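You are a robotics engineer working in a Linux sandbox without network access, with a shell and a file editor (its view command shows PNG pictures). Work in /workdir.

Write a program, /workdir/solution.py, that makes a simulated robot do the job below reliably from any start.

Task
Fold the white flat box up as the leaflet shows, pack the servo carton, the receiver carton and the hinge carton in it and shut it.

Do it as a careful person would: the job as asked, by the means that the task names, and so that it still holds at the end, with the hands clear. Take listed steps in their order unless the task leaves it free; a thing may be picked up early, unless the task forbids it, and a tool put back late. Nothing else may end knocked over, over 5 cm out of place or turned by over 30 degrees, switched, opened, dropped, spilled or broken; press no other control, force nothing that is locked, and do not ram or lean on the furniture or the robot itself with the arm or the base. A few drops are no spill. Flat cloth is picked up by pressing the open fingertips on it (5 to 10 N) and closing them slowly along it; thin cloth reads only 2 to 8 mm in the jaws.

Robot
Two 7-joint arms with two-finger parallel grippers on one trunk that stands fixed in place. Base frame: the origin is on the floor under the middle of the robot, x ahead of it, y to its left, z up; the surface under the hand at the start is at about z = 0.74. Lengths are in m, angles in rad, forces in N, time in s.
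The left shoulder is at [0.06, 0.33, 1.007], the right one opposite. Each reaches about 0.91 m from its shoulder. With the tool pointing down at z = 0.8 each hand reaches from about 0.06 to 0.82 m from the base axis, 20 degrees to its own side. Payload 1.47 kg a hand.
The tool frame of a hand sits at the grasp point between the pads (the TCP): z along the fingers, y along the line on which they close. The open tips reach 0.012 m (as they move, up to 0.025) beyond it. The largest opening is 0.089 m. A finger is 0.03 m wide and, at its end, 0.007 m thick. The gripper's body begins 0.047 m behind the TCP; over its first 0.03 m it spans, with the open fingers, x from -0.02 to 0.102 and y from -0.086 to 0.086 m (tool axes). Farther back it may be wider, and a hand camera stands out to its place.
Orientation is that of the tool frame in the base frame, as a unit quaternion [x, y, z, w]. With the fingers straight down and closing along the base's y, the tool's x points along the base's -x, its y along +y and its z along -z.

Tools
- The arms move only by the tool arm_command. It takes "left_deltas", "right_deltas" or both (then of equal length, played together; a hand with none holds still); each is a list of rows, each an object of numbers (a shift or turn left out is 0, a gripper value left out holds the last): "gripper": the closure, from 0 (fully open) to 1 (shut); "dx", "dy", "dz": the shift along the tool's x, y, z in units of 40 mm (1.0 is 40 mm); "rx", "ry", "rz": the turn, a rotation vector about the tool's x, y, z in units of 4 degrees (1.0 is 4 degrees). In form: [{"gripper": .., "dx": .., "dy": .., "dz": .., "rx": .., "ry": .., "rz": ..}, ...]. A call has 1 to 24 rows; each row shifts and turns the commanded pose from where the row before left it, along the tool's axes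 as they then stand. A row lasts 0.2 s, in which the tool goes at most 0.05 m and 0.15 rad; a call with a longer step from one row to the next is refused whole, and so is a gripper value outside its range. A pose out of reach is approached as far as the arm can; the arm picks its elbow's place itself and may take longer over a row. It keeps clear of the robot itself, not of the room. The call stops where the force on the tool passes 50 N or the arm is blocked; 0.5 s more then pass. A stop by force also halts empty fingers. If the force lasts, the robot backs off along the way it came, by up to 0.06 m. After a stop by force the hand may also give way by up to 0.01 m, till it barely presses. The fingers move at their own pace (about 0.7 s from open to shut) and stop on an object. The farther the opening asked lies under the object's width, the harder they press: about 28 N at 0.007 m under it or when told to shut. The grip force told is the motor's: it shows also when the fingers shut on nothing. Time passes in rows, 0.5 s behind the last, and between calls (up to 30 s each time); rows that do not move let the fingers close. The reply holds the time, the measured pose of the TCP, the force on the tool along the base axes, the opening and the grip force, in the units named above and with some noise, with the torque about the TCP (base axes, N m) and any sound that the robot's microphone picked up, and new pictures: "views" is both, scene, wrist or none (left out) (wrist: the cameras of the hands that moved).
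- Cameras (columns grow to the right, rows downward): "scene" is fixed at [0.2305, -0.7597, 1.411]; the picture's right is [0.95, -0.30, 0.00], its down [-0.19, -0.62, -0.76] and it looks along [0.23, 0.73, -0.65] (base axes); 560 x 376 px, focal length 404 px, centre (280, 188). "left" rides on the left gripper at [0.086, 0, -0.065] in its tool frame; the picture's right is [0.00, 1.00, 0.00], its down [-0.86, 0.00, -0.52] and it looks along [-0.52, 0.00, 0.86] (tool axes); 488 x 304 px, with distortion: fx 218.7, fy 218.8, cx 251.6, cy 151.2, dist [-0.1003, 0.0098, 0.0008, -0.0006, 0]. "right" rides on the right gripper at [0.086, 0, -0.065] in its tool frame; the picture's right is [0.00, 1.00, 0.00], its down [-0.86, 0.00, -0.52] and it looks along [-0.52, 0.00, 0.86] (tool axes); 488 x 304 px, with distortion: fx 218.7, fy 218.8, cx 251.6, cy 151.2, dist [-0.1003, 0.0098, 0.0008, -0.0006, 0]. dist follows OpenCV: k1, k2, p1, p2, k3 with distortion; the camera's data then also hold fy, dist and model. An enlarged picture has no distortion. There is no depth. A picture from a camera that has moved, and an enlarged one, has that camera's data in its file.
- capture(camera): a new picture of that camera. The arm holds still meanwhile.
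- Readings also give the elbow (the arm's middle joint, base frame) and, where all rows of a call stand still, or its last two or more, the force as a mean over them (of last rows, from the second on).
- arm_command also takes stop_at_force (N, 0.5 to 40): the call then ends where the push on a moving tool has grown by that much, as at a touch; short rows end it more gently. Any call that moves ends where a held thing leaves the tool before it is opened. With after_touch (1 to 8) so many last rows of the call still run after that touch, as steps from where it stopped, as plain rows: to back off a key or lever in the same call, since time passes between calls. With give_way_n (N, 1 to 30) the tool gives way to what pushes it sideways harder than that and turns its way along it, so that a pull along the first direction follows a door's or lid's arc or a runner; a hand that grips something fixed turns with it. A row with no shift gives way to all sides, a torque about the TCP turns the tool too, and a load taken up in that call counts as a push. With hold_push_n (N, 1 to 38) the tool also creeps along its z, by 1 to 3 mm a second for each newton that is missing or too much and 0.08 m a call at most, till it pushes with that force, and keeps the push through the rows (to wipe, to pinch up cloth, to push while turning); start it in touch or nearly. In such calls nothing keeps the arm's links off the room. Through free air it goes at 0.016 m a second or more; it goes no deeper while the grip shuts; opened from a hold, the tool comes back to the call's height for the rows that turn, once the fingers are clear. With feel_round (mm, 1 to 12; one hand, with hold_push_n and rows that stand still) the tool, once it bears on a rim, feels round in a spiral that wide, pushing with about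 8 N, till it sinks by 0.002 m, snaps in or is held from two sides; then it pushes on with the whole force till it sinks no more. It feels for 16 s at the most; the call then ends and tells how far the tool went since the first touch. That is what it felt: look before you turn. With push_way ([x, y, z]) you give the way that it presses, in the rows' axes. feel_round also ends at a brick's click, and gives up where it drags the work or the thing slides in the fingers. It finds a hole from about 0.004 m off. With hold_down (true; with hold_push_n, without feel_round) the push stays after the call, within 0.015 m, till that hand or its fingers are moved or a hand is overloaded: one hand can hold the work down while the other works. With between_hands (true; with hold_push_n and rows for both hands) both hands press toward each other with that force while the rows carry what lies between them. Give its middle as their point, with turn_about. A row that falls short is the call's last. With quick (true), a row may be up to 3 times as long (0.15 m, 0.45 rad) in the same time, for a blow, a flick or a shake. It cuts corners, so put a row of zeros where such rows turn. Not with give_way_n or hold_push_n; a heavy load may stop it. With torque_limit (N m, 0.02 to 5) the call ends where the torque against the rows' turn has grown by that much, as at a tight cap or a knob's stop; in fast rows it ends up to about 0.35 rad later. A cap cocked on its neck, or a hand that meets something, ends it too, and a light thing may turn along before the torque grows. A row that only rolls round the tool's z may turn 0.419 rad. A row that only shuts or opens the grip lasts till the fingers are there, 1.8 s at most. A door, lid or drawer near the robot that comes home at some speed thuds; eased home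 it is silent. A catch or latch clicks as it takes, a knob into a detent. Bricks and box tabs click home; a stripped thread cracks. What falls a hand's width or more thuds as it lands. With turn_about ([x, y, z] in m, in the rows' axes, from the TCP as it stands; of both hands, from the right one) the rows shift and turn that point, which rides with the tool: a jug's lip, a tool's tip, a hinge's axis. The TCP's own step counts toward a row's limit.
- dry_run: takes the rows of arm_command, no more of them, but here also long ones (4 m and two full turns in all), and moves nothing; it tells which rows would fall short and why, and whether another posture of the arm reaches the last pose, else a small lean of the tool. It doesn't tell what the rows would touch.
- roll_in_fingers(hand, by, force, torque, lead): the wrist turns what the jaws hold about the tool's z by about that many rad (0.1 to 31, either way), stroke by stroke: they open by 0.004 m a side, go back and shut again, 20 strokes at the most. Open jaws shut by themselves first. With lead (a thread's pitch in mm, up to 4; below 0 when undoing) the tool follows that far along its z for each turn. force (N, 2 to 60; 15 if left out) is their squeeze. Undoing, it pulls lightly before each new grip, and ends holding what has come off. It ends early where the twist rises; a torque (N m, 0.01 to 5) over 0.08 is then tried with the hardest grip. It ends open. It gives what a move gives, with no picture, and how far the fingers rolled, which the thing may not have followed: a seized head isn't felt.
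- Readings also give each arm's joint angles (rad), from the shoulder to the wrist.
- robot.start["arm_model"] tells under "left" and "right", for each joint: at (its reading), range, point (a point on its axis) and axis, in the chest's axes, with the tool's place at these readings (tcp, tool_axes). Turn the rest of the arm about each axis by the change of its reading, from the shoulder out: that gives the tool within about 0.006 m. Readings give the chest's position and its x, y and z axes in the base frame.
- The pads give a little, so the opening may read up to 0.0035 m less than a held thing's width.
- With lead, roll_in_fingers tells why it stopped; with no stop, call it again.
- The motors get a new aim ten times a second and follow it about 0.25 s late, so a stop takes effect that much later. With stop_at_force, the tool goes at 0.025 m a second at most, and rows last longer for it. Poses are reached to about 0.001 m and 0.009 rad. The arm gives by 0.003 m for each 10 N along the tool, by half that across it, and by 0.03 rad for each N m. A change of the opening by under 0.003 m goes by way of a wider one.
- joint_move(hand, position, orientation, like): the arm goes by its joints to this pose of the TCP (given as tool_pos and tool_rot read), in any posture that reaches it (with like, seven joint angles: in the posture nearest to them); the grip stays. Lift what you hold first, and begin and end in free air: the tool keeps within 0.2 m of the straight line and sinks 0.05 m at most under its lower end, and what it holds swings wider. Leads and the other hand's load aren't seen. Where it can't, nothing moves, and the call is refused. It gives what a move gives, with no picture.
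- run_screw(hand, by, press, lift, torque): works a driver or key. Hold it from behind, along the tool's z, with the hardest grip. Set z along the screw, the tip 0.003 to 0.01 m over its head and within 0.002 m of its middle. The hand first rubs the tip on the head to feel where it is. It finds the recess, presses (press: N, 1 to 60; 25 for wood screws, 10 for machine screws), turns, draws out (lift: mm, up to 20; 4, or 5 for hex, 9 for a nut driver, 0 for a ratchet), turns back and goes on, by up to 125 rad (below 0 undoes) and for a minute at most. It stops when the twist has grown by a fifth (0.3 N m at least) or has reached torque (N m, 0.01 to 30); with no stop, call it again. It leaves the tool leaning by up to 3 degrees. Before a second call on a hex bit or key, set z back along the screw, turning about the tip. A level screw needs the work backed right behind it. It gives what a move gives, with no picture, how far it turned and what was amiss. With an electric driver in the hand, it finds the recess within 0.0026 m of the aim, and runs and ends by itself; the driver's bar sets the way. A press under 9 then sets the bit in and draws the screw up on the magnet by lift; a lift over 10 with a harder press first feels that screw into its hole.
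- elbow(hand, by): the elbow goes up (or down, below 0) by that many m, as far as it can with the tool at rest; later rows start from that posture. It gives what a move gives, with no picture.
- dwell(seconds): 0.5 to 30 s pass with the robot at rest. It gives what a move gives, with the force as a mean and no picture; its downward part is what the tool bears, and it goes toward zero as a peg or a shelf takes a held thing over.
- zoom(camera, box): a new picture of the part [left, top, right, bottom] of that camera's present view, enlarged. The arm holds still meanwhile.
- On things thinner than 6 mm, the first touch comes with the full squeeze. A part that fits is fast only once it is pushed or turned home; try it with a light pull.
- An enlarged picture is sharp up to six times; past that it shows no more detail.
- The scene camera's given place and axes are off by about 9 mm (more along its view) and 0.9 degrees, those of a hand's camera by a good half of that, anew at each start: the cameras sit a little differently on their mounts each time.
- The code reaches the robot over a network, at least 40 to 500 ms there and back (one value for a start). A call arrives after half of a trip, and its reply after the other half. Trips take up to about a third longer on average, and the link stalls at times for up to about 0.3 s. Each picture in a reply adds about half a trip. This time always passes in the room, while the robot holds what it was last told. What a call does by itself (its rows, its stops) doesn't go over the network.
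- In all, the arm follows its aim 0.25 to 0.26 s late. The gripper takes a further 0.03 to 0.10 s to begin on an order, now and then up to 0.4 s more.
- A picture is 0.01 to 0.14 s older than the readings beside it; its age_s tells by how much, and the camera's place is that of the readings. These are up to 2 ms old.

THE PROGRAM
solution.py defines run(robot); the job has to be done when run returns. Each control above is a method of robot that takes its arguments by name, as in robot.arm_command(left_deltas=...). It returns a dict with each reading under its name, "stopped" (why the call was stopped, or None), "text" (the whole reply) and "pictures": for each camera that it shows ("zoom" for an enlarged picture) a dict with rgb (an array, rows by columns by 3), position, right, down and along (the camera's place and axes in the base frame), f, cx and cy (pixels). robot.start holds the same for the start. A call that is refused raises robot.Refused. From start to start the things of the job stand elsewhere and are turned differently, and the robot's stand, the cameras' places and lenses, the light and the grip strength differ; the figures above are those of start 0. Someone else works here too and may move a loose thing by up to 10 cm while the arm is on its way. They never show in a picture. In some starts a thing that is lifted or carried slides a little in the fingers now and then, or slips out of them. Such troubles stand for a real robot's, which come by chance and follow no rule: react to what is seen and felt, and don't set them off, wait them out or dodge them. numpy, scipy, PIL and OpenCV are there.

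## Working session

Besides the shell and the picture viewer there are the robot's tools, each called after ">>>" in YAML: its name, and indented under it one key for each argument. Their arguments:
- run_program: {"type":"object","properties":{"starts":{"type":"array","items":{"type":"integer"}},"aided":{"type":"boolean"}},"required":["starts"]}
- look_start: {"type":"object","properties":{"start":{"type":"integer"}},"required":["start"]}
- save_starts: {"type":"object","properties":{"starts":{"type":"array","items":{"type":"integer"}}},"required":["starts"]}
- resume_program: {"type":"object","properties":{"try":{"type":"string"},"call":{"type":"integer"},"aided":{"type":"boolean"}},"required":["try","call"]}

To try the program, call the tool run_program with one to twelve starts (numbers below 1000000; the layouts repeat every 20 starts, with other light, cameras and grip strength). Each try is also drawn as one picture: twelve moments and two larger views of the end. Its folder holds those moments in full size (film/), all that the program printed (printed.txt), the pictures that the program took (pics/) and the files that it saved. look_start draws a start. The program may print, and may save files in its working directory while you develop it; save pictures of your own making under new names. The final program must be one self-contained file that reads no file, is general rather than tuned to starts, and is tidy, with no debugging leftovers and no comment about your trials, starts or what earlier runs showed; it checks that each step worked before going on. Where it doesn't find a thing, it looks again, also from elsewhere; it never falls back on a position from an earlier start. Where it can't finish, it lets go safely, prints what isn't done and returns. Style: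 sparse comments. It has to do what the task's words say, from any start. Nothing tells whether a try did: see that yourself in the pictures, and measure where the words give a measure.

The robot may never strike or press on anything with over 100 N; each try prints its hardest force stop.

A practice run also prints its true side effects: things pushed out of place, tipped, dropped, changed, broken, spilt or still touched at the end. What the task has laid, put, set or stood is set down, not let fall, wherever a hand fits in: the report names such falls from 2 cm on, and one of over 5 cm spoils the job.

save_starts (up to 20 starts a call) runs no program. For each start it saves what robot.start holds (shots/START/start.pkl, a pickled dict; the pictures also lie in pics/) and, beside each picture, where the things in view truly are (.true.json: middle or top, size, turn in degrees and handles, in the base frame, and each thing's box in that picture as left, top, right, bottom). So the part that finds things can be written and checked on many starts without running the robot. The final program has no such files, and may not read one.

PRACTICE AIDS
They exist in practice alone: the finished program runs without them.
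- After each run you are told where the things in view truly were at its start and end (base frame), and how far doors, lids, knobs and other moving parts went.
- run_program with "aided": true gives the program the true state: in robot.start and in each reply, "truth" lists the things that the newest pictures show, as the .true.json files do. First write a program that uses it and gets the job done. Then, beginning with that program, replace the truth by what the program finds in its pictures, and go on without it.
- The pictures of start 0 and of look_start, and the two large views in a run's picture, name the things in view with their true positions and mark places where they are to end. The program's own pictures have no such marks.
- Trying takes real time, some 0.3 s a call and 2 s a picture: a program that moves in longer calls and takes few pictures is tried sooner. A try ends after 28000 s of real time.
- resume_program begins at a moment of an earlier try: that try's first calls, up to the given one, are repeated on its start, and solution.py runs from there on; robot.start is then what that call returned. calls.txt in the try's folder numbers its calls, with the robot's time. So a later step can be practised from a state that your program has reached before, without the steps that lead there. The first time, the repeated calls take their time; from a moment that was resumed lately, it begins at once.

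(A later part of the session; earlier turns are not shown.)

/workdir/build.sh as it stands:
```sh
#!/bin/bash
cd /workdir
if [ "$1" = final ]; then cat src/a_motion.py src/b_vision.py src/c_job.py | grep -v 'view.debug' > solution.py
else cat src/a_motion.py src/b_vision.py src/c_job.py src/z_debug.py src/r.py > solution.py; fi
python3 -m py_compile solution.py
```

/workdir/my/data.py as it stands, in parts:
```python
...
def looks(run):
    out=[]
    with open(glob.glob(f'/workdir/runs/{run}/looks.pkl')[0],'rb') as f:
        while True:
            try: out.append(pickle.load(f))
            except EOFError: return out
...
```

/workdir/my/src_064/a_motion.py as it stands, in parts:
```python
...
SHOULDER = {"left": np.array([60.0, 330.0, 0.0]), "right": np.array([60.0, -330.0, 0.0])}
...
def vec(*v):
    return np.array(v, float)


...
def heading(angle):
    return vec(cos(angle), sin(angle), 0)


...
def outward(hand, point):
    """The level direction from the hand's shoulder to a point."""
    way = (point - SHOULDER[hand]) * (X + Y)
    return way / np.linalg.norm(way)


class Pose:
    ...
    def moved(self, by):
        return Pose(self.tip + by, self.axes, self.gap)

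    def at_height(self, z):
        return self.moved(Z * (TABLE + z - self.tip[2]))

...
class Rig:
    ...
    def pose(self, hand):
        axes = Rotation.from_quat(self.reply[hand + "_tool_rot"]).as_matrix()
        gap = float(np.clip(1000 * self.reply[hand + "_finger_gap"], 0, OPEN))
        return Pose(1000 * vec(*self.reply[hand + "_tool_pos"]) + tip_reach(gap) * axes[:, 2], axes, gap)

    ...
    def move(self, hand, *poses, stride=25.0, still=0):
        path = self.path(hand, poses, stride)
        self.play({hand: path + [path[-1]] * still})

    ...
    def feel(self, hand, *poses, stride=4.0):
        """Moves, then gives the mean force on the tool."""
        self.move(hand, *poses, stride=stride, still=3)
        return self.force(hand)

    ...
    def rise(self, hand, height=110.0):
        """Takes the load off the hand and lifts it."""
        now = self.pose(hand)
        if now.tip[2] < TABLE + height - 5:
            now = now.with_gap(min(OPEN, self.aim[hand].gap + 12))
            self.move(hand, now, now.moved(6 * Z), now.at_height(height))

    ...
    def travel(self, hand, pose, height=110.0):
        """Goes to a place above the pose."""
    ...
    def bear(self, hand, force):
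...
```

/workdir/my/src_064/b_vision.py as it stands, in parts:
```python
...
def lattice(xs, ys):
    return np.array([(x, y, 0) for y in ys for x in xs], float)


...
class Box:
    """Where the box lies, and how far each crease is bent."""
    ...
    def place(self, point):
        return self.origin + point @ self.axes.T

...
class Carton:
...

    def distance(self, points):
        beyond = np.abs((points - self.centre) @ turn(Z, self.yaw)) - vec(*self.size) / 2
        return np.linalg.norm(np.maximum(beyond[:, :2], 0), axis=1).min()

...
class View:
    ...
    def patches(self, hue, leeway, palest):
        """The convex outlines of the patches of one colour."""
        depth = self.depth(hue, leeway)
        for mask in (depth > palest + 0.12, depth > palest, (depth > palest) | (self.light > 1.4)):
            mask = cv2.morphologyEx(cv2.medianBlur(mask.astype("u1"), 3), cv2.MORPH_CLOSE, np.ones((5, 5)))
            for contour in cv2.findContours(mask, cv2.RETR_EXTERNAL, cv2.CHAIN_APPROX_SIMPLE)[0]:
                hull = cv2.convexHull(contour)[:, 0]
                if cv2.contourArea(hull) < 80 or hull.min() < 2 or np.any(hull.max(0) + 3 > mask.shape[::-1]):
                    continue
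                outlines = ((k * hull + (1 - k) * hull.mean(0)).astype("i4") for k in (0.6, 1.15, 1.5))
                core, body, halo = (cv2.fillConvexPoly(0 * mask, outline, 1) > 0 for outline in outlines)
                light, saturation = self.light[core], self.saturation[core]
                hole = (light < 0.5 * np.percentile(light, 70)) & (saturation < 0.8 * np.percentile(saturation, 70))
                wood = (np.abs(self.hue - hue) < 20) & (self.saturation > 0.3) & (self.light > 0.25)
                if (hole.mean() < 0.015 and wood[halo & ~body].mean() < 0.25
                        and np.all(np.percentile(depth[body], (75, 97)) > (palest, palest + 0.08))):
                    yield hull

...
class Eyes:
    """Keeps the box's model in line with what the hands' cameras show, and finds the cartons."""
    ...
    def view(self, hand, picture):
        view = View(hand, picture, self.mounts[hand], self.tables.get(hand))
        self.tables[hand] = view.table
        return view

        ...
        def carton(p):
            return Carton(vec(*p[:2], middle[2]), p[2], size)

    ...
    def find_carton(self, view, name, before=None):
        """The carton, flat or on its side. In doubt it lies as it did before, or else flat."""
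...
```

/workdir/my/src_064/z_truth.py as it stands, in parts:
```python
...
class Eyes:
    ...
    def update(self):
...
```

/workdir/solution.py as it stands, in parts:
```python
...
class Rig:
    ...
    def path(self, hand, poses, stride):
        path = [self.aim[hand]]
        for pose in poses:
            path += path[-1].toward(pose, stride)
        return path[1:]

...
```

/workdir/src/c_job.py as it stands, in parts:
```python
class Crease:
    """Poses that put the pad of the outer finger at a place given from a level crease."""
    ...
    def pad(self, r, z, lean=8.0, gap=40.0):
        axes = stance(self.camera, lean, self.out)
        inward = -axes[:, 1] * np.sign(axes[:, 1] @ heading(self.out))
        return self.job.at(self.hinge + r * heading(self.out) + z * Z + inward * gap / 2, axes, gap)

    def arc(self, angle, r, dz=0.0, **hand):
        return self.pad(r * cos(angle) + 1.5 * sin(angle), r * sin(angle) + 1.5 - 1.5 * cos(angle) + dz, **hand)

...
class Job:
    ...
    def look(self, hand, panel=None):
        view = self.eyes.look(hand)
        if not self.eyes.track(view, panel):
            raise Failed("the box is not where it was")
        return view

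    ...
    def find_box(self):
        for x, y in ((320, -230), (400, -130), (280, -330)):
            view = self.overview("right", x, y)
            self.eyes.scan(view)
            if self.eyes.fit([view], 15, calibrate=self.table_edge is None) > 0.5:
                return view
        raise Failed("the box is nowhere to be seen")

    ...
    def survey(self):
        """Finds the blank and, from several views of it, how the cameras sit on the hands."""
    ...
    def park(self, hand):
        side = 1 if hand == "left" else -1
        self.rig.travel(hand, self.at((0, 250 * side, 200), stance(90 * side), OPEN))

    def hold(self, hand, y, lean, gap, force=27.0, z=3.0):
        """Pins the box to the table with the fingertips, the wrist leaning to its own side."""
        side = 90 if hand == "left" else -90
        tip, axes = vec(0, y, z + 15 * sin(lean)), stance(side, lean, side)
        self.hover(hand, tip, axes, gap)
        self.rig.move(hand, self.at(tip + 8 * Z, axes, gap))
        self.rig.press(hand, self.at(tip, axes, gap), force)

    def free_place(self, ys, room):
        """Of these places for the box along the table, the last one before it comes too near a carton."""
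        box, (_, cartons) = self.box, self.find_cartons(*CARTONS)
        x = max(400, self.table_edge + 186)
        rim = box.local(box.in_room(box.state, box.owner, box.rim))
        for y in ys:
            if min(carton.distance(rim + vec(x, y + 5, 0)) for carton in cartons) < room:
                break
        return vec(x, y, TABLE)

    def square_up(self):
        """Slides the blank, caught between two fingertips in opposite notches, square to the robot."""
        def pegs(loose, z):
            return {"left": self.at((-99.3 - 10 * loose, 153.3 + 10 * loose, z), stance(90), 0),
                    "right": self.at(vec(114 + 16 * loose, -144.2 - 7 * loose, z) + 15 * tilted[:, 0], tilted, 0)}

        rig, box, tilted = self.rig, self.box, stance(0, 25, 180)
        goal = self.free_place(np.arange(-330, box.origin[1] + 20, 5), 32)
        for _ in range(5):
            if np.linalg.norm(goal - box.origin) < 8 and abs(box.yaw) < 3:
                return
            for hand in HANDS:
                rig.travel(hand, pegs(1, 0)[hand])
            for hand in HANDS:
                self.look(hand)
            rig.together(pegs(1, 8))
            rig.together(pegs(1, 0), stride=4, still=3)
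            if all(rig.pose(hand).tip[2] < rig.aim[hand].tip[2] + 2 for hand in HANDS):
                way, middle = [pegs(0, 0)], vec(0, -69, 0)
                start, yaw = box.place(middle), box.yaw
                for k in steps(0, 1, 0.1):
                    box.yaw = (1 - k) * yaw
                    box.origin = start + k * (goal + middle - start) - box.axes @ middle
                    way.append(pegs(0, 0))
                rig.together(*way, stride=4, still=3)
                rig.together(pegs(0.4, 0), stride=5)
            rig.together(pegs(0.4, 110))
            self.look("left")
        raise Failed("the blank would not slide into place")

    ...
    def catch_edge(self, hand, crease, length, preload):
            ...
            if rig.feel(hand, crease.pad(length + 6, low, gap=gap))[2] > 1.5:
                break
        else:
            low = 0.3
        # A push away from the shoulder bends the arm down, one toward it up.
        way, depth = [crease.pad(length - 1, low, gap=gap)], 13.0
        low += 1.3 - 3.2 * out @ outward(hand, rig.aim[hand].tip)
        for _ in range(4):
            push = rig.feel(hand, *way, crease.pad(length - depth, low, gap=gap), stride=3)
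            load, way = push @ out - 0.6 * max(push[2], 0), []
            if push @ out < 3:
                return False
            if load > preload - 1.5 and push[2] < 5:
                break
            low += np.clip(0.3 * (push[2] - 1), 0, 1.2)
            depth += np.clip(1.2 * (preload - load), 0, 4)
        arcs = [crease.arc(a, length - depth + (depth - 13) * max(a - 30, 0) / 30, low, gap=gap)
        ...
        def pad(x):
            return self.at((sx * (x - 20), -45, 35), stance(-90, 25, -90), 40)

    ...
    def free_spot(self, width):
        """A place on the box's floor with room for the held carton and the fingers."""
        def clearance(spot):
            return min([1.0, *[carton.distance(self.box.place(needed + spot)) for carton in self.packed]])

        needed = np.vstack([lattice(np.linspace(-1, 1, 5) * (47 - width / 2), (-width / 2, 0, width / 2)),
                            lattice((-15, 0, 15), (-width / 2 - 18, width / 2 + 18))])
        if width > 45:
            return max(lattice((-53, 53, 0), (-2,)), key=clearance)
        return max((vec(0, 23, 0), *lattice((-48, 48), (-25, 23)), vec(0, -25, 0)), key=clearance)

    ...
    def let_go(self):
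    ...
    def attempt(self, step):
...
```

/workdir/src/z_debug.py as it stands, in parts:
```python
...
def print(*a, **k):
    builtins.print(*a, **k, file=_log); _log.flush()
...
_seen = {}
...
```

View /workdir/my/v2204.png

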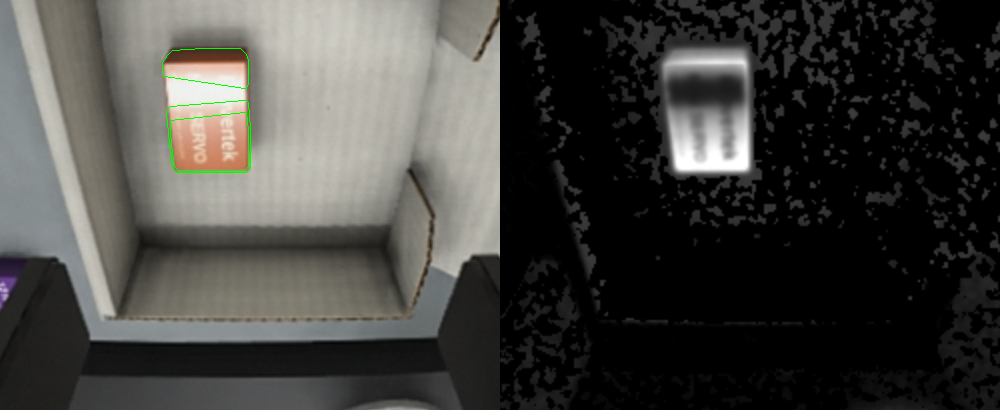

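```bash
cd /workdir && cat my/cs6.py; ls -d runs/*/looks.pkl | wc -l; nproc
```

```text
import sys; sys.path.insert(0,'/workdir/my')
from ev import *
n=bad=miss=0
for run in sys.argv[1:]:
    run=run.split('/')[-1]; T={}
    for k,l in enumerate(looks(run)):
        now={t['name']:t for t in l['reply'].get('truth',[])}; T.update(now)
        if not('pack' in l['tag'] or 'find_cartons' in l['tag']): continue
        box=Box(); e=Eyes(None,box); box.state=l['prior']; e.mounts=l['mounts']; e.tables=l['tables']; v=e.view(l['hand'],pic(l))
        for name in CARTONS:
            c=e.find_carton(v,name); t=T[name+' carton']; n+=1
            if c and np.linalg.norm(c.centre-1000*vec(*t['centre']))>8: bad+=1; print(run,k,l['tag'],name,c.centre,c.size,t['centre'])
            if not c: miss+=1
print(n,bad,miss)
67
2
```

```bash
cd /workdir && python3 - <<'EOF'
p='src/b_vision.py'; s=open(p).read()
old='''        for mask in (depth > palest + 0.12, depth > palest, (depth > palest) | (self.light > 1.4)):
            mask = cv2.morphologyEx(cv2.medianBlur(mask.astype("u1"), 3), cv2.MORPH_CLOSE, np.ones((5, 5)))
'''
new='''        deep, pale = depth > palest + 0.12, depth > palest
        for mask, bridge in (deep, 5), (pale, 5), (pale | (self.light > 1.4), 5), (pale, 25):
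            mask = cv2.morphologyEx(cv2.medianBlur(mask.astype("u1"), 3), cv2.MORPH_CLOSE, np.ones((bridge, bridge)))
'''
assert old in s
open(p,'w').write(s.replace(old,new))
EOF
./build.sh final && cp solution.py my/sol_new.py && cat > my/cs7.py <<'EOF'
import sys, pickle, glob, numpy as np
sys.path.insert(0,'/workdir/my')
import solution_064 as A, sol_new as B
from multiprocessing import Pool
def load(p):
    L=[]
    with open(p,'rb') as f:
        try:
            while True: L.append(pickle.load(f))
        except EOFError: pass
    return L
def one(p):
    T={}; out=[]; cnt=np.zeros((2,3),int)
    for k,l in enumerate(load(p)):
        if not isinstance(l,dict) or 'mounts' not in l or 'reply' not in l: return out,cnt
        now={t['name']:t for t in l['reply'].get('truth',[])}; T.update(now)
        if not('pack' in l['tag'] or 'find_cartons' in l['tag']) or l['tag'].endswith(('pack','pick')): continue
        for name in A.CARTONS:
            if name+' carton' not in T: continue
            t=T[name+' carton']; res=[]
            for i,S in enumerate((A,B)):
                box=S.Box(); e=S.Eyes(None,box); box.state=l['prior']; e.mounts=l['mounts']; e.tables=l['tables']
                c=e.find_carton(e.view(l['hand'],l['reply']['pictures'][l['hand']]),name)
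                err=np.linalg.norm(c.centre-1000*np.array(t['centre'])) if c else None
                kind=2 if c is None else int(err>8); cnt[i,kind]+=1; res.append((kind,err and round(err)))
            if res[0][0]!=res[1][0] or res[1][0]==1: out.append(f"{p.split('/')[-2]} {k} {l['tag']} {name} {res}")
    return out,cnt
if __name__=='__main__':
    tot=0
    with Pool(2) as P:
        for out,cnt in P.imap(one,sorted(glob.glob('/workdir/runs/*/looks.pkl'))):
            tot=tot+cnt
            for o in out: print(o,flush=True)
    print(tot)
EOF
OMP_NUM_THREADS=1 timeout 570 python3 my/cs7.py 2>&1 | tail -50
```

```text
057_start9 40 pack/approach servo [(1, 16), (1, 16)]
057_start9 40 pack/approach hinge [(1, 13), (1, 13)]
057_start9 41 pack/approach servo [(1, 15), (1, 15)]
057_start9 41 pack/approach hinge [(1, 11), (1, 11)]
057_start9 42 pack/approach servo [(1, 17), (1, 17)]
057_start9 45 pack/inspect servo [(1, 16), (1, 16)]
057_start9 46 find_cartons/overview servo [(1, 30), (1, 30)]
057_start9 50 pack/find_cartons/overview servo [(1, 29), (1, 29)]
057_start9 51 pack/approach servo [(1, 19), (1, 19)]
057_start9 51 pack/approach receiver [(1, 19), (1, 19)]
057_start9 51 pack/approach hinge [(1, 10), (1, 10)]
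057_start9 52 pack/approach servo [(1, 17), (1, 17)]
057_start9 53 pack/approach receiver [(1, 20), (1, 17)]
057_start9 53 pack/approach hinge [(1, 12), (1, 12)]
057_start9 56 pack/find_cartons/overview servo [(1, 30), (1, 30)]
057_start9 57 pack/approach servo [(1, 20), (1, 20)]
057_start9 57 pack/approach hinge [(1, 11), (1, 11)]
057_start9 58 pack/approach hinge [(1, 15), (1, 15)]
057_start9 59 pack/approach servo [(1, 20), (1, 20)]
057_start9 59 pack/approach receiver [(1, 20), (1, 20)]
057_start9 59 pack/approach hinge [(1, 11), (1, 11)]
057_start9 60 pack/approach servo [(1, 17), (1, 17)]
057_start9 60 pack/approach receiver [(1, 11), (1, 11)]
057_start9 61 pack/approach servo [(1, 26), (1, 26)]
057_start9 61 pack/approach hinge [(1, 14), (1, 14)]
057_start9 64 pack/find_cartons/overview servo [(1, 30), (1, 30)]
057_start9 65 pack/approach servo [(1, 19), (1, 19)]
057_start9 65 pack/approach receiver [(1, 19), (1, 19)]
057_start9 65 pack/approach hinge [(1, 10), (1, 10)]
057_start9 66 pack/approach servo [(1, 17), (1, 17)]
057_start9 66 pack/approach receiver [(1, 12), (1, 10)]
057_start9 67 pack/approach servo [(1, 30), (1, 30)]
057_start9 67 pack/approach hinge [(1, 13), (1, 13)]
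057_start9 70 pack/find_cartons/overview servo [(1, 30), (1, 30)]
057_start9 71 pack/approach servo [(1, 20), (1, 20)]
057_start9 71 pack/approach hinge [(1, 11), (1, 11)]
057_start9 72 pack/approach hinge [(1, 15), (1, 15)]
057_start9 73 pack/approach servo [(1, 20), (1, 20)]
057_start9 73 pack/approach hinge [(1, 10), (1, 10)]
057_start9 74 pack/approach hinge [(1, 15), (1, 15)]
057_start9 75 pack/approach servo [(1, 20), (1, 20)]
057_start9 75 pack/approach receiver [(1, 21), (1, 21)]
057_start9 75 pack/approach hinge [(1, 10), (1, 10)]
057_start9 76 pack/approach servo [(1, 17), (1, 17)]
057_start9 77 pack/approach receiver [(1, 19), (1, 18)]
057_start9 77 pack/approach hinge [(1, 11), (1, 11)]
071_start2204 53 pack/inspect servo [(1, 19), (0, 1)]
071_start2204 65 pack/inspect hinge [(1, 35), (1, 24)]
[[1195  140  396]
 [1196  139  396]]
```

```bash
cd /workdir && python3 - <<'EOF'
def sub(p, old, new):
    s=open(p).read(); assert s.count(old)==1, old
    open(p,'w').write(s.replace(old,new))
sub('src/b_vision.py','    def distance(self, points):','    def distances(self, points):')
sub('src/b_vision.py','np.linalg.norm(np.maximum(beyond[:, :2], 0), axis=1).min()','np.linalg.norm(np.maximum(beyond[:, :2], 0), axis=1)')
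sub('src/b_vision.py','"""The convex outlines of the patches of one colour."""','"""The convex outlines of the patches of one colour, also of those that a band of glare splits."""')
sub('src/c_job.py','carton.distance(rim + vec(x, y + 5, 0)) for','carton.distances(rim + vec(x, y + 5, 0)).min() for')
sub('src/c_job.py','''        def clearance(spot):
            return min([1.0, *[carton.distance(self.box.place(needed + spot)) for carton in self.packed]])
''','''        def overlap(spot):
            return sum(np.sum(carton.distances(self.box.place(needed + spot)) < 1) for carton in self.packed)
''')
sub('src/c_job.py','max(lattice((-53, 53, 0), (-2,)), key=clearance)','min(lattice((-53, 53, 0), (-2,)), key=overlap)')
sub('src/c_job.py','max((vec(0, 23, 0), *lattice((-48, 48), (-25, 23)), vec(0, -25, 0)), key=clearance)','min((vec(0, 23, 0), *lattice((-48, 48), (-25, 23)), vec(0, -25, 0)), key=overlap)')
EOF
cat > src/r.py <<'EOF'
def trial(j, v):
    rig, hand, length, preload = j.rig, 'right', 53.5, 11.5
    crease = Crease(j, (-96.5, 32), 180, -90)
    j.hold('left', 45, 22, 50)
    rig.travel(hand, crease.pad(length - 10, 0)); j.look(hand)
    out = j.box.axes @ heading(crease.out)
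    gap = 70.0 if np.linalg.norm((crease.pad(length, 0).tip - SHOULDER[hand])[:2]) < 245 else 40.0
    rig.move(hand, crease.pad(length + 8, 40, gap=gap), crease.pad(length + 7, 5, gap=gap))
    for low in (-0.5, -1.5, -2.5):
        touch = rig.feel(hand, crease.pad(length + 6, low, gap=gap))[2]
        if touch > 1.5: break
    else: low = 0.3
    REC.append(f't{touch:.0f}')
    if v: low += np.clip((touch - 5) / 12, 0, 0.8)
    way, depth = [crease.pad(length - 1, low, gap=gap)], 13.0
    low += 1.3 - 3.2 * out @ outward(hand, rig.aim[hand].tip)
    for _ in range(4):
        push = rig.feel(hand, *way, crease.pad(length - depth, low, gap=gap), stride=1.2 if v else 3)
        REC.append(f'p{push @ out:.0f}/{push[2]:.0f}')
        load, way = push @ out - 0.6 * max(push[2], 0), []
        if push @ out < 3: return 'rode'
        if load > preload - 1.5 and push[2] < 5: break
        low += np.clip(0.3 * (push[2] - 1), 0, 1.2)
        depth += np.clip(1.2 * (preload - load), 0, 4)
    f = rig.feel(hand, *[crease.arc(a, length - depth, low, gap=gap) for a in (2, 5, 10, 15)], stride=1.5 if v else 4) @ out
    REC.append(f'a{f:.0f}')
    rig.move(hand, crease.pad(length + 6, 12, gap=gap), stride=8)
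    return 'ok' if f > 2.5 else 'lost'
def run(robot):
    global REC
    j = Job(robot); j.survey(); res = {}
    for k in range(36):
        if k % 6 == 0: j.attempt(j.square_up); j.park('right')
        v = (k + k // 6) % 2; REC = []
        try: r = trial(j, v)
        except Failed as e: r = 'STOP' if 'limit' in str(e) else 'other'; j.let_go(); j.find_box(); j.park('right')
        print('TRIAL', v, r, *REC); res[v, r] = res.get((v, r), 0) + 1
        j.rig.move('right', j.rig.aim['right'].at_height(110).moved(-90 * Y)); j.rig.rise('left')
    builtins.print(sorted(res.items()))
EOF
cp src/r.py my/r_catch.py; ./build.sh
```

```text
(no output)
```

>>> run_program:
  starts: [1603,2108,1418,16]
  aided: true

```text
start 1603: the program ran to its end; ended at 1509 s after 766 calls; force stops 2, the hardest at 50 N; side effects: none; picture: runs/072_start1603/film.png
truly, at the start (base frame, m): white flat box middle [0.496, -0.049, 0.741], turned 178.0 degrees; servo carton middle [0.454, 0.197, 0.75], turned -156.0 degrees; white flat box inside top [0.496, -0.051, 0.743], turned 178.0 degrees; receiver carton middle [0.362, 0.263, 0.749], turned -24.0 degrees; hinge carton middle [0.672, 0.241, 0.749], turned -6.0 degrees; white flat box right side middle [0.373, -0.045, 0.741], turned to 0.0 degrees (shut 90.0, open 0.0); white flat box back wall middle [0.493, -0.158, 0.741], turned to -0.0 degrees (shut 90.0, open 0.0); white flat box right back ear middle [0.37, -0.153, 0.741], turned to 0.0 degrees (shut 90.0, open 0.0); white flat box front wall middle [0.5, 0.059, 0.741], turned to -0.0 degrees (shut 90.0, open 0.0); aileron servo middle [0.427, 0.355, 0.756], turned -82.0 degrees; white flat box right front ear middle [0.377, 0.062,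 0.741], turned to -0.0 degrees (shut 90.0, open 0.0); white flat box left side middle [0.619, -0.054, 0.741], turned to 0.0 degrees (shut 90.0, open 0.0); white flat box wall top middle [0.501, 0.089, 0.741], turned to -0.0 degrees (shut 90.0, open 0.0); white flat box left back ear middle [0.616, -0.161, 0.741], turned to 0.0 degrees (shut 90.0, open 0.0); white flat box inner wall middle [0.502, 0.118, 0.741], turned to -0.0 degrees (shut 90.0, open 0.0); white flat box lid middle [0.489, -0.261, 0.741], turned to 0.0 degrees (shut 90.0, open 0.0)
truly, at the end (base frame, m): white flat box middle [0.521, -0.055, 0.741], turned -177.0 degrees; servo carton middle [0.454, 0.197, 0.75], turned -156.0 degrees; white flat box inside top [0.521, -0.057, 0.743], turned -177.0 degrees; receiver carton middle [0.362, 0.263, 0.749], turned -24.0 degrees; hinge carton middle [0.672, 0.241, 0.749], turned -6.0 degrees; white flat box front wall middle [0.516, 0.053, 0.742], turned to 0.2 degrees (shut 90.0, open 0.0); white flat box right back ear middle [0.403, -0.168, 0.742], turned to 0.0 degrees (shut 90.0, open 0.0); white flat box right side middle [0.398, -0.061, 0.742], turned to 0.0 degrees (shut 90.0, open 0.0); white flat box wall top middle [0.514, 0.083, 0.742], turned to -0.0 degrees (shut 90.0, open 0.0); white flat box inner wall middle [0.513, 0.112, 0.742], turned to 0.0 degrees (shut 90.0, open 0.0); white flat box right front ear middle [0.393, 0.046, 0.742], turned to 0.1 degrees (shut 90.0, open 0.0); white flat box left side middle [0.644, -0.05, 0.742], turned to 0.2 degrees (shut 90.0, open 0.0); white flat box left front ear middle [0.639, 0.058, 0.742], turned to 0.2 degrees (shut 90.0, open 0.0); white flat box back wall middle [0.526, -0.163, 0.742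], turned to 0.0 degrees (shut 90.0, open 0.0); white flat box right lid wing middle [0.418, -0.275, 0.742], turned to 0.0 degrees (shut 90.0, open 0.0); white flat box left back ear middle [0.649, -0.157, 0.742], turned to 0.3 degrees (shut 90.0, open 0.0)
truly, parts that move: white flat box right side turns from 90 (shut) to 0 (open) degrees: 0 at the start, 0 to 11.2 on the way, 0 at the end; white flat box back wall turns from 90 (shut) to 0 (open) degrees: -0 at the start, -0 to -0 on the way, 0 at the end; white flat box right back ear turns from 90 (shut) to 0 (open) degrees: 0 at the start, 0 to 0 on the way, 0 at the end; white flat box front wall turns from 90 (shut) to 0 (open) degrees: -0 at the start, -0 to 0.5 on the way, 0.2 at the end; white flat box right front ear turns from 90 (shut) to 0 (open) degrees: -0 at the start, -0 to 0.1 on the way, 0.1 at the end; white flat box left side turns from 90 (shut) to 0 (open) degrees: 0 at the start, 0 to 0.3 on the way, 0.2 at the end; white flat box wall top turns from 90 (shut) to 0 (open) degrees: -0 at the start, -0.1 to -0 on the way, -0 at the end; white flat box left back ear turns from 90 (shut) to 0 (open) degrees: 0 at the start, 0 to 0.9 on the way, 0.3 at the end
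[((0, 'STOP'), 1), ((0, 'ok'), 17), ((1, 'STOP'), 1), ((1, 'ok'), 17)]

start 2108: the program ran to its end; ended at 1318 s after 796 calls; force stops 4, the hardest at 50 N; side effects: none; picture: runs/072_start2108/film.png
truly, at the start (base frame, m): white flat box middle [0.4, -0.097, 0.741], turned 169.0 degrees; servo carton middle [0.497, 0.142, 0.75], turned 27.0 degrees; white flat box inside top [0.4, -0.099, 0.743], turned 169.0 degrees; receiver carton middle [0.613, 0.105, 0.749], turned 91.0 degrees; hinge carton middle [0.256, 0.183, 0.749], turned -137.0 degrees; white flat box left side middle [0.521, -0.121, 0.741], turned to 0.0 degrees (shut 90.0, open 0.0); white flat box front wall middle [0.421, 0.009, 0.741], turned to -0.0 degrees (shut 90.0, open 0.0); wing rib middle [0.483, 0.232, 0.761], turned -90.0 degrees; aileron servo middle [0.327, 0.255, 0.756], turned -82.0 degrees; wing rib middle [0.491, 0.26, 0.761], turned -90.0 degrees; wing rib middle [0.488, 0.204, 0.761], turned -90.0 degrees; white flat box left front ear middle [0.542, -0.016, 0.741], turned to -0.0 degrees (shut 90.0, open 0.0); wing rib middle [0.485, 0.288, 0.761], turned -90.0 degrees; white flat box back wall middle [0.379, -0.204, 0.741], turned to -0.0 degrees (shut 90.0, open 0.0); white flat box wall top middle [0.427, 0.038, 0.741], turned to -0.0 degrees (shut 90.0, open 0.0); wing rib middle [0.49, 0.316, 0.761], turned -90.0 degrees
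truly, at the end (base frame, m): white flat box middle [0.441, -0.112, 0.742], turned -175.0 degrees; servo carton middle [0.497, 0.142, 0.75], turned 27.0 degrees; white flat box inside top [0.441, -0.114, 0.743], turned -175.0 degrees; receiver carton middle [0.613, 0.105, 0.749], turned 91.0 degrees; hinge carton middle [0.256, 0.183, 0.749], turned -137.0 degrees; white flat box front wall middle [0.431, -0.004, 0.742], turned to 0.2 degrees (shut 90.0, open 0.0); white flat box right back ear middle [0.328, -0.23, 0.742], turned to 0.3 degrees (shut 90.0, open 0.0); white flat box right side middle [0.318, -0.123, 0.742], turned to 0.0 degrees (shut 90.0, open 0.0); white flat box wall top middle [0.428, 0.025, 0.742], turned to -0.0 degrees (shut 90.0, open 0.0); white flat box inner wall middle [0.425, 0.055, 0.742], turned to 0.0 degrees (shut 90.0, open 0.0); white flat box right front ear middle [0.308, -0.016, 0.742], turned to 0.1 degrees (shut 90.0, open 0.0); white flat box left side middle [0.563, -0.101, 0.742], turned to 0.2 degrees (shut 90.0, open 0.0); white flat box left front ear middle [0.553, 0.006, 0.742], turned to 0.2 degrees (shut 90.0, open 0.0); white flat box back wall middle [0.45, -0.22, 0.742], turned to -0.0 degrees (shut 90.0, open 0.0); white flat box right lid wing middle [0.348, -0.336, 0.742], turned to 0.0 degrees (shut 90.0, open 0.0); white flat box left back ear middle [0.573, -0.208, 0.742], turned to 0.2 degrees (shut 90.0, open 0.0)
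truly, parts that move: white flat box left side turns from 90 (shut) to 0 (open) degrees: 0 at the start, 0 to 0.2 on the way, 0.2 at the end; white flat box front wall turns from 90 (shut) to 0 (open) degrees: -0 at the start, -0 to 0.3 on the way, 0.2 at the end; white flat box left front ear turns from 90 (shut) to 0 (open) degrees: -0 at the start, -0 to 0.2 on the way, 0.2 at the end; white flat box back wall turns from 90 (shut) to 0 (open) degrees: -0 at the start, -0.1 to -0 on the way, -0 at the end; white flat box wall top turns from 90 (shut) to 0 (open) degrees: -0 at the start, -0 to -0 on the way, -0 at the end; white flat box left back ear turns from 90 (shut) to 0 (open) degrees: 0 at the start, 0 to 1.3 on the way, 0.2 at the end; white flat box inner wall turns from 90 (shut) to 0 (open) degrees: -0 at the start, -0 to -0 on the way, 0 at the end; white flat box right front ear turns from 90 (shut) to 0 (open) degrees: -0 at the start, -0 to 0.2 on the way, 0.1 at the end
[((0, 'STOP'), 2), ((0, 'ok'), 15), ((0, 'rode'), 1), ((1, 'STOP'), 2), ((1, 'ok'), 16)]

start 1418: the program ran to its end; ended at 1273 s after 777 calls; force stops 1, the hardest at 50 N; side effects: none; picture: runs/072_start1418/film.png
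truly, at the start (base frame, m): white flat box middle [0.412, -0.152, 0.741], turned 159.0 degrees; servo carton middle [0.433, 0.131, 0.75], turned -162.0 degrees; white flat box inside top [0.411, -0.154, 0.743], turned 159.0 degrees; receiver carton middle [0.523, 0.142, 0.749], turned 95.0 degrees; hinge carton middle [0.608, 0.035, 0.749], turned -119.0 degrees; aileron servo middle [0.377, 0.255, 0.756], turned -82.0 degrees; wing rib middle [0.538, 0.204, 0.761], turned -90.0 degrees; wing rib middle [0.533, 0.232, 0.761], turned -90.0 degrees; wing rib middle [0.541, 0.26, 0.761], turned -90.0 degrees; wing rib middle [0.535, 0.288, 0.761], turned -90.0 degrees; white flat box back wall middle [0.373, -0.253, 0.741], turned to -0.0 degrees (shut 90.0, open 0.0); white flat box left side middle [0.527, -0.197, 0.741], turned to 0.0 degrees (shut 90.0, open 0.0); wing rib middle [0.54, 0.316, 0.761], turned -90.0 degrees; white flat box front wall middle [0.451, -0.051, 0.741], turned to -0.0 degrees (shut 90.0, open 0.0); white flat box left back ear middle [0.488, -0.297, 0.741], turned to 0.0 degrees (shut 90.0, open 0.0); root brace middle [0.397, 0.365, 0.752], turned -90.0 degrees
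truly, at the end (base frame, m): white flat box middle [0.475, -0.148, 0.741], turned -175.0 degrees; servo carton middle [0.433, 0.131, 0.75], turned -162.0 degrees; white flat box inside top [0.476, -0.149, 0.743], turned -175.0 degrees; receiver carton middle [0.523, 0.142, 0.749], turned 95.0 degrees; hinge carton middle [0.608, 0.035, 0.749], turned -119.0 degrees; white flat box front wall middle [0.466, -0.04, 0.742], turned to 0.3 degrees (shut 90.0, open 0.0); white flat box right back ear middle [0.362, -0.265, 0.742], turned to 0.3 degrees (shut 90.0, open 0.0); white flat box right side middle [0.353, -0.158, 0.742], turned to 0.0 degrees (shut 90.0, open 0.0); white flat box wall top middle [0.464, -0.01, 0.742], turned to -0.0 degrees (shut 90.0, open 0.0); white flat box inner wall middle [0.461, 0.019, 0.742], turned to 0.0 degrees (shut 90.0, open 0.0); white flat box right front ear middle [0.344, -0.051, 0.742], turned to 0.1 degrees (shut 90.0, open 0.0); white flat box left front ear middle [0.589, -0.03, 0.742], turned to 0.2 degrees (shut 90.0, open 0.0); white flat box left side middle [0.598, -0.137, 0.742], turned to 0.3 degrees (shut 90.0, open 0.0); white flat box back wall middle [0.485, -0.256, 0.742], turned to 0.0 degrees (shut 90.0, open 0.0); white flat box right lid wing middle [0.381, -0.371, 0.742], turned to 0.0 degrees (shut 90.0, open 0.0); white flat box left back ear middle [0.607, -0.244, 0.742], turned to 0.5 degrees (shut 90.0, open 0.0)
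truly, parts that move: white flat box back wall turns from 90 (shut) to 0 (open) degrees: -0 at the start, -0 to 0.1 on the way, 0 at the end; white flat box left side turns from 90 (shut) to 0 (open) degrees: 0 at the start, 0 to 0.3 on the way, 0.3 at the end; white flat box front wall turns from 90 (shut) to 0 (open) degrees: -0 at the start, -0 to 0.3 on the way, 0.3 at the end; white flat box left back ear turns from 90 (shut) to 0 (open) degrees: 0 at the start, 0 to 1.3 on the way, 0.5 at the end; white flat box right side turns from 90 (shut) to 0 (open) degrees: 0 at the start, 0 to 12.4 on the way, 0 at the end; white flat box wall top turns from 90 (shut) to 0 (open) degrees: -0 at the start, -0 to -0 on the way, -0 at the end; white flat box left front ear turns from 90 (shut) to 0 (open) degrees: -0 at the start, -0 to 0.3 on the way, 0.2 at the end; white flat box right back ear turns from 90 (shut) to 0 (open) degrees: 0 at the start, 0 to 0.4 on the way, 0.3 at the end
[((0, 'STOP'), 1), ((0, 'ok'), 16), ((0, 'rode'), 1), ((1, 'ok'), 18)]

start 16: the program ran to its end; ended at 1536 s after 814 calls; force stops 2, the hardest at 50 N; side effects: none; picture: runs/072_start16/film.png
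truly, at the start (base frame, m): white flat box middle [0.477, -0.026, 0.741], turned 175.0 degrees; servo carton middle [0.322, 0.179, 0.75], turned 142.0 degrees; white flat box inside top [0.477, -0.028, 0.743], turned 175.0 degrees; receiver carton middle [0.459, 0.244, 0.749], turned 15.0 degrees; hinge carton middle [0.577, 0.226, 0.749], turned 74.0 degrees; white flat box right back ear middle [0.345, -0.122, 0.741], turned to 0.0 degrees (shut 90.0, open 0.0); white flat box right side middle [0.354, -0.015, 0.741], turned to 0.0 degrees (shut 90.0, open 0.0); white flat box back wall middle [0.467, -0.134, 0.741], turned to -0.0 degrees (shut 90.0, open 0.0); aileron servo middle [0.377, 0.355, 0.756], turned -82.0 degrees; white flat box right lid wing middle [0.345, -0.229, 0.741], turned to 0.0 degrees (shut 90.0, open 0.0); white flat box lid middle [0.458, -0.236, 0.741], turned to 0.0 degrees (shut 90.0, open 0.0); wing rib middle [0.538, 0.304, 0.761], turned -90.0 degrees; wing rib middle [0.533, 0.332, 0.761], turned -90.0 degrees; wing rib middle [0.541, 0.36, 0.761], turned -90.0 degrees; white flat box right front ear middle [0.364, 0.092, 0.741], turned to -0.0 degrees (shut 90.0, open 0.0); servo mount middle [0.341, 0.465, 0.755], turned -90.0 degrees
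truly, at the end (base frame, m): white flat box middle [0.477, -0.07, 0.741], turned -176.0 degrees; servo carton middle [0.322, 0.179, 0.75], turned 142.0 degrees; white flat box inside top [0.477, -0.072, 0.743], turned -176.0 degrees; receiver carton middle [0.459, 0.244, 0.749], turned 15.0 degrees; hinge carton middle [0.577, 0.226, 0.749], turned 74.0 degrees; white flat box right back ear middle [0.361, -0.185, 0.742], turned to 0.3 degrees (shut 90.0, open 0.0); white flat box front wall middle [0.47, 0.038, 0.742], turned to 0.1 degrees (shut 90.0, open 0.0); white flat box right side middle [0.354, -0.078, 0.742], turned to 0.0 degrees (shut 90.0, open 0.0); white flat box wall top middle [0.468, 0.068, 0.742], turned to -0.0 degrees (shut 90.0, open 0.0); white flat box inner wall middle [0.466, 0.097, 0.742], turned to 0.0 degrees (shut 90.0, open 0.0); white flat box right front ear middle [0.347, 0.029, 0.742], turned to 0.1 degrees (shut 90.0, open 0.0); white flat box left side middle [0.6, -0.062, 0.742], turned to 0.2 degrees (shut 90.0, open 0.0); white flat box left front ear middle [0.593, 0.045, 0.742], turned to 0.2 degrees (shut 90.0, open 0.0); white flat box back wall middle [0.484, -0.178, 0.742], turned to 0.0 degrees (shut 90.0, open 0.0); white flat box right lid wing middle [0.379, -0.291, 0.742], turned to 0.0 degrees (shut 90.0, open 0.0); white flat box left back ear middle [0.607, -0.169, 0.742], turned to 0.3 degrees (shut 90.0, open 0.0)
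truly, parts that move: white flat box right back ear turns from 90 (shut) to 0 (open) degrees: 0 at the start, 0 to 0.3 on the way, 0.3 at the end; white flat box right side turns from 90 (shut) to 0 (open) degrees: 0 at the start, 0 to 11.7 on the way, 0 at the end; white flat box back wall turns from 90 (shut) to 0 (open) degrees: -0 at the start, -0.1 to -0 on the way, 0 at the end; white flat box right lid wing turns from 90 (shut) to 0 (open) degrees: 0 at the start, 0 to 0.1 on the way, 0 at the end; white flat box lid turns from 90 (shut) to 0 (open) degrees: 0 at the start, 0 to 0.1 on the way, -0 at the end; white flat box right front ear turns from 90 (shut) to 0 (open) degrees: -0 at the start, -0 to 0.3 on the way, 0.1 at the end; white flat box inner wall turns from 90 (shut) to 0 (open) degrees: -0 at the start, -0 to -0 on the way, 0 at the end; white flat box wall top turns from 90 (shut) to 0 (open) degrees: -0 at the start, -0 to -0 on the way, -0 at the end
[((0, 'STOP'), 1), ((0, 'ok'), 17), ((1, 'STOP'), 1), ((1, 'ok'), 17)]
```

```bash
cd /workdir; for r in runs/072_*; do grep -E "TRIAL . STOP|passed its limit" $r/log.txt | cut -c1-60 | paste - - ; done; for r in runs/072_*; do grep -B12 "passed its limit" $r/log.txt | grep -E "hold:6|limit" | grep -B1 limit | grep hold | cut -c1-80; done
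```

```text
   NOTE 597 ['stopped in row 2 (left hand): the force on the	TRIAL 0 STOP t19 p16/11
   NOTE 270 ['stopped in row 10 (left hand): the force on th	TRIAL 0 STOP t7
   NOTE 462 ['stopped in row 17 (left hand): the force on th	TRIAL 1 STOP t10
   NOTE 429 ['stopped in row 3 (left hand): the force on the	TRIAL 0 STOP t2 p10/0
   NOTE 635 ['stopped in row 4 (left hand): the force on the	TRIAL 1 STOP t2 p10/1
   NOTE 49 ['stopped in row 9 (left hand): the force on the 	TRIAL 0 STOP t19
   NOTE 186 ['stopped in row 4 (left hand): the force on the	TRIAL 1 STOP t11 p11/2 p13/5
   NOTE 314 ['stopped in row 9 (left hand): the force on the	TRIAL 0 STOP t8
   NOTE 402 ['stopped in row 16 (left hand): the force on th	TRIAL 1 STOP t2
[591] hold:6  l (-0.5,44.4,8.0) g53 F(-2.8,0.2,27.4) 
[265] hold:6  l (0.4,44.3,7.3) g52 F(-1.9,-0.4,29.0) 
[456] hold:6  l (-1.0,44.5,8.1) g52 F(-2.7,0.5,29.2) 
[423] hold:6  l (-0.8,45.3,7.9) g53 F(-2.9,0.5,27.7) 
[629] hold:6  l (-0.5,45.3,8.1) g53 F(-2.7,0.7,27.1) 
[43] hold:6  l (0.3,44.0,8.3) g53 F(-0.4,-0.7,27.4) 
[178] hold:6  l (-1.4,44.3,7.7) g52 F(-2.3,-1.0,26.5) 
[308] hold:6  l (-0.1,45.3,8.1) g52 F(-1.7,-0.5,26.6) 
[397] hold:6  l (-1.0,44.3,7.9) g51 F(-2.4,0.0,28.1) 
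```

```bash
cd /workdir && python3 - <<'EOF'
def sub(p, old, new):
    s=open(p).read(); assert s.count(old)==1, old
    open(p,'w').write(s.replace(old,new))
p='src/r.py'
sub(p,"    j.hold('left', 45, 22, 50)\n","    j.hold('left', 45, 22, 34 if v else 50)\n    if not v: rig.move('left', rig.aim['left'].moved(-6 * X)); rig.bear('left', 28)\n    x0 = j.box.origin[0]\n")
sub(p,"    if v: low += np.clip((touch - 5) / 12, 0, 0.8)\n","")
sub(p,"low, gap=gap)], 13.0","low, gap=gap)], 13.0 if v else 10.0")
sub(p,"stride=1.2 if v else 3","stride=3")
sub(p,"stride=1.5 if v else 4","stride=4")
sub(p,"    REC.append(f'a{f:.0f}')\n","    REC.append(f'a{f:.0f} g{rig.pose(\"left\").gap:.0f} dx{float(_seen[\"box\"].split(\",\")[0]) - x0:.0f}')\n")
EOF
./build.sh
```

```text
(no output)
```

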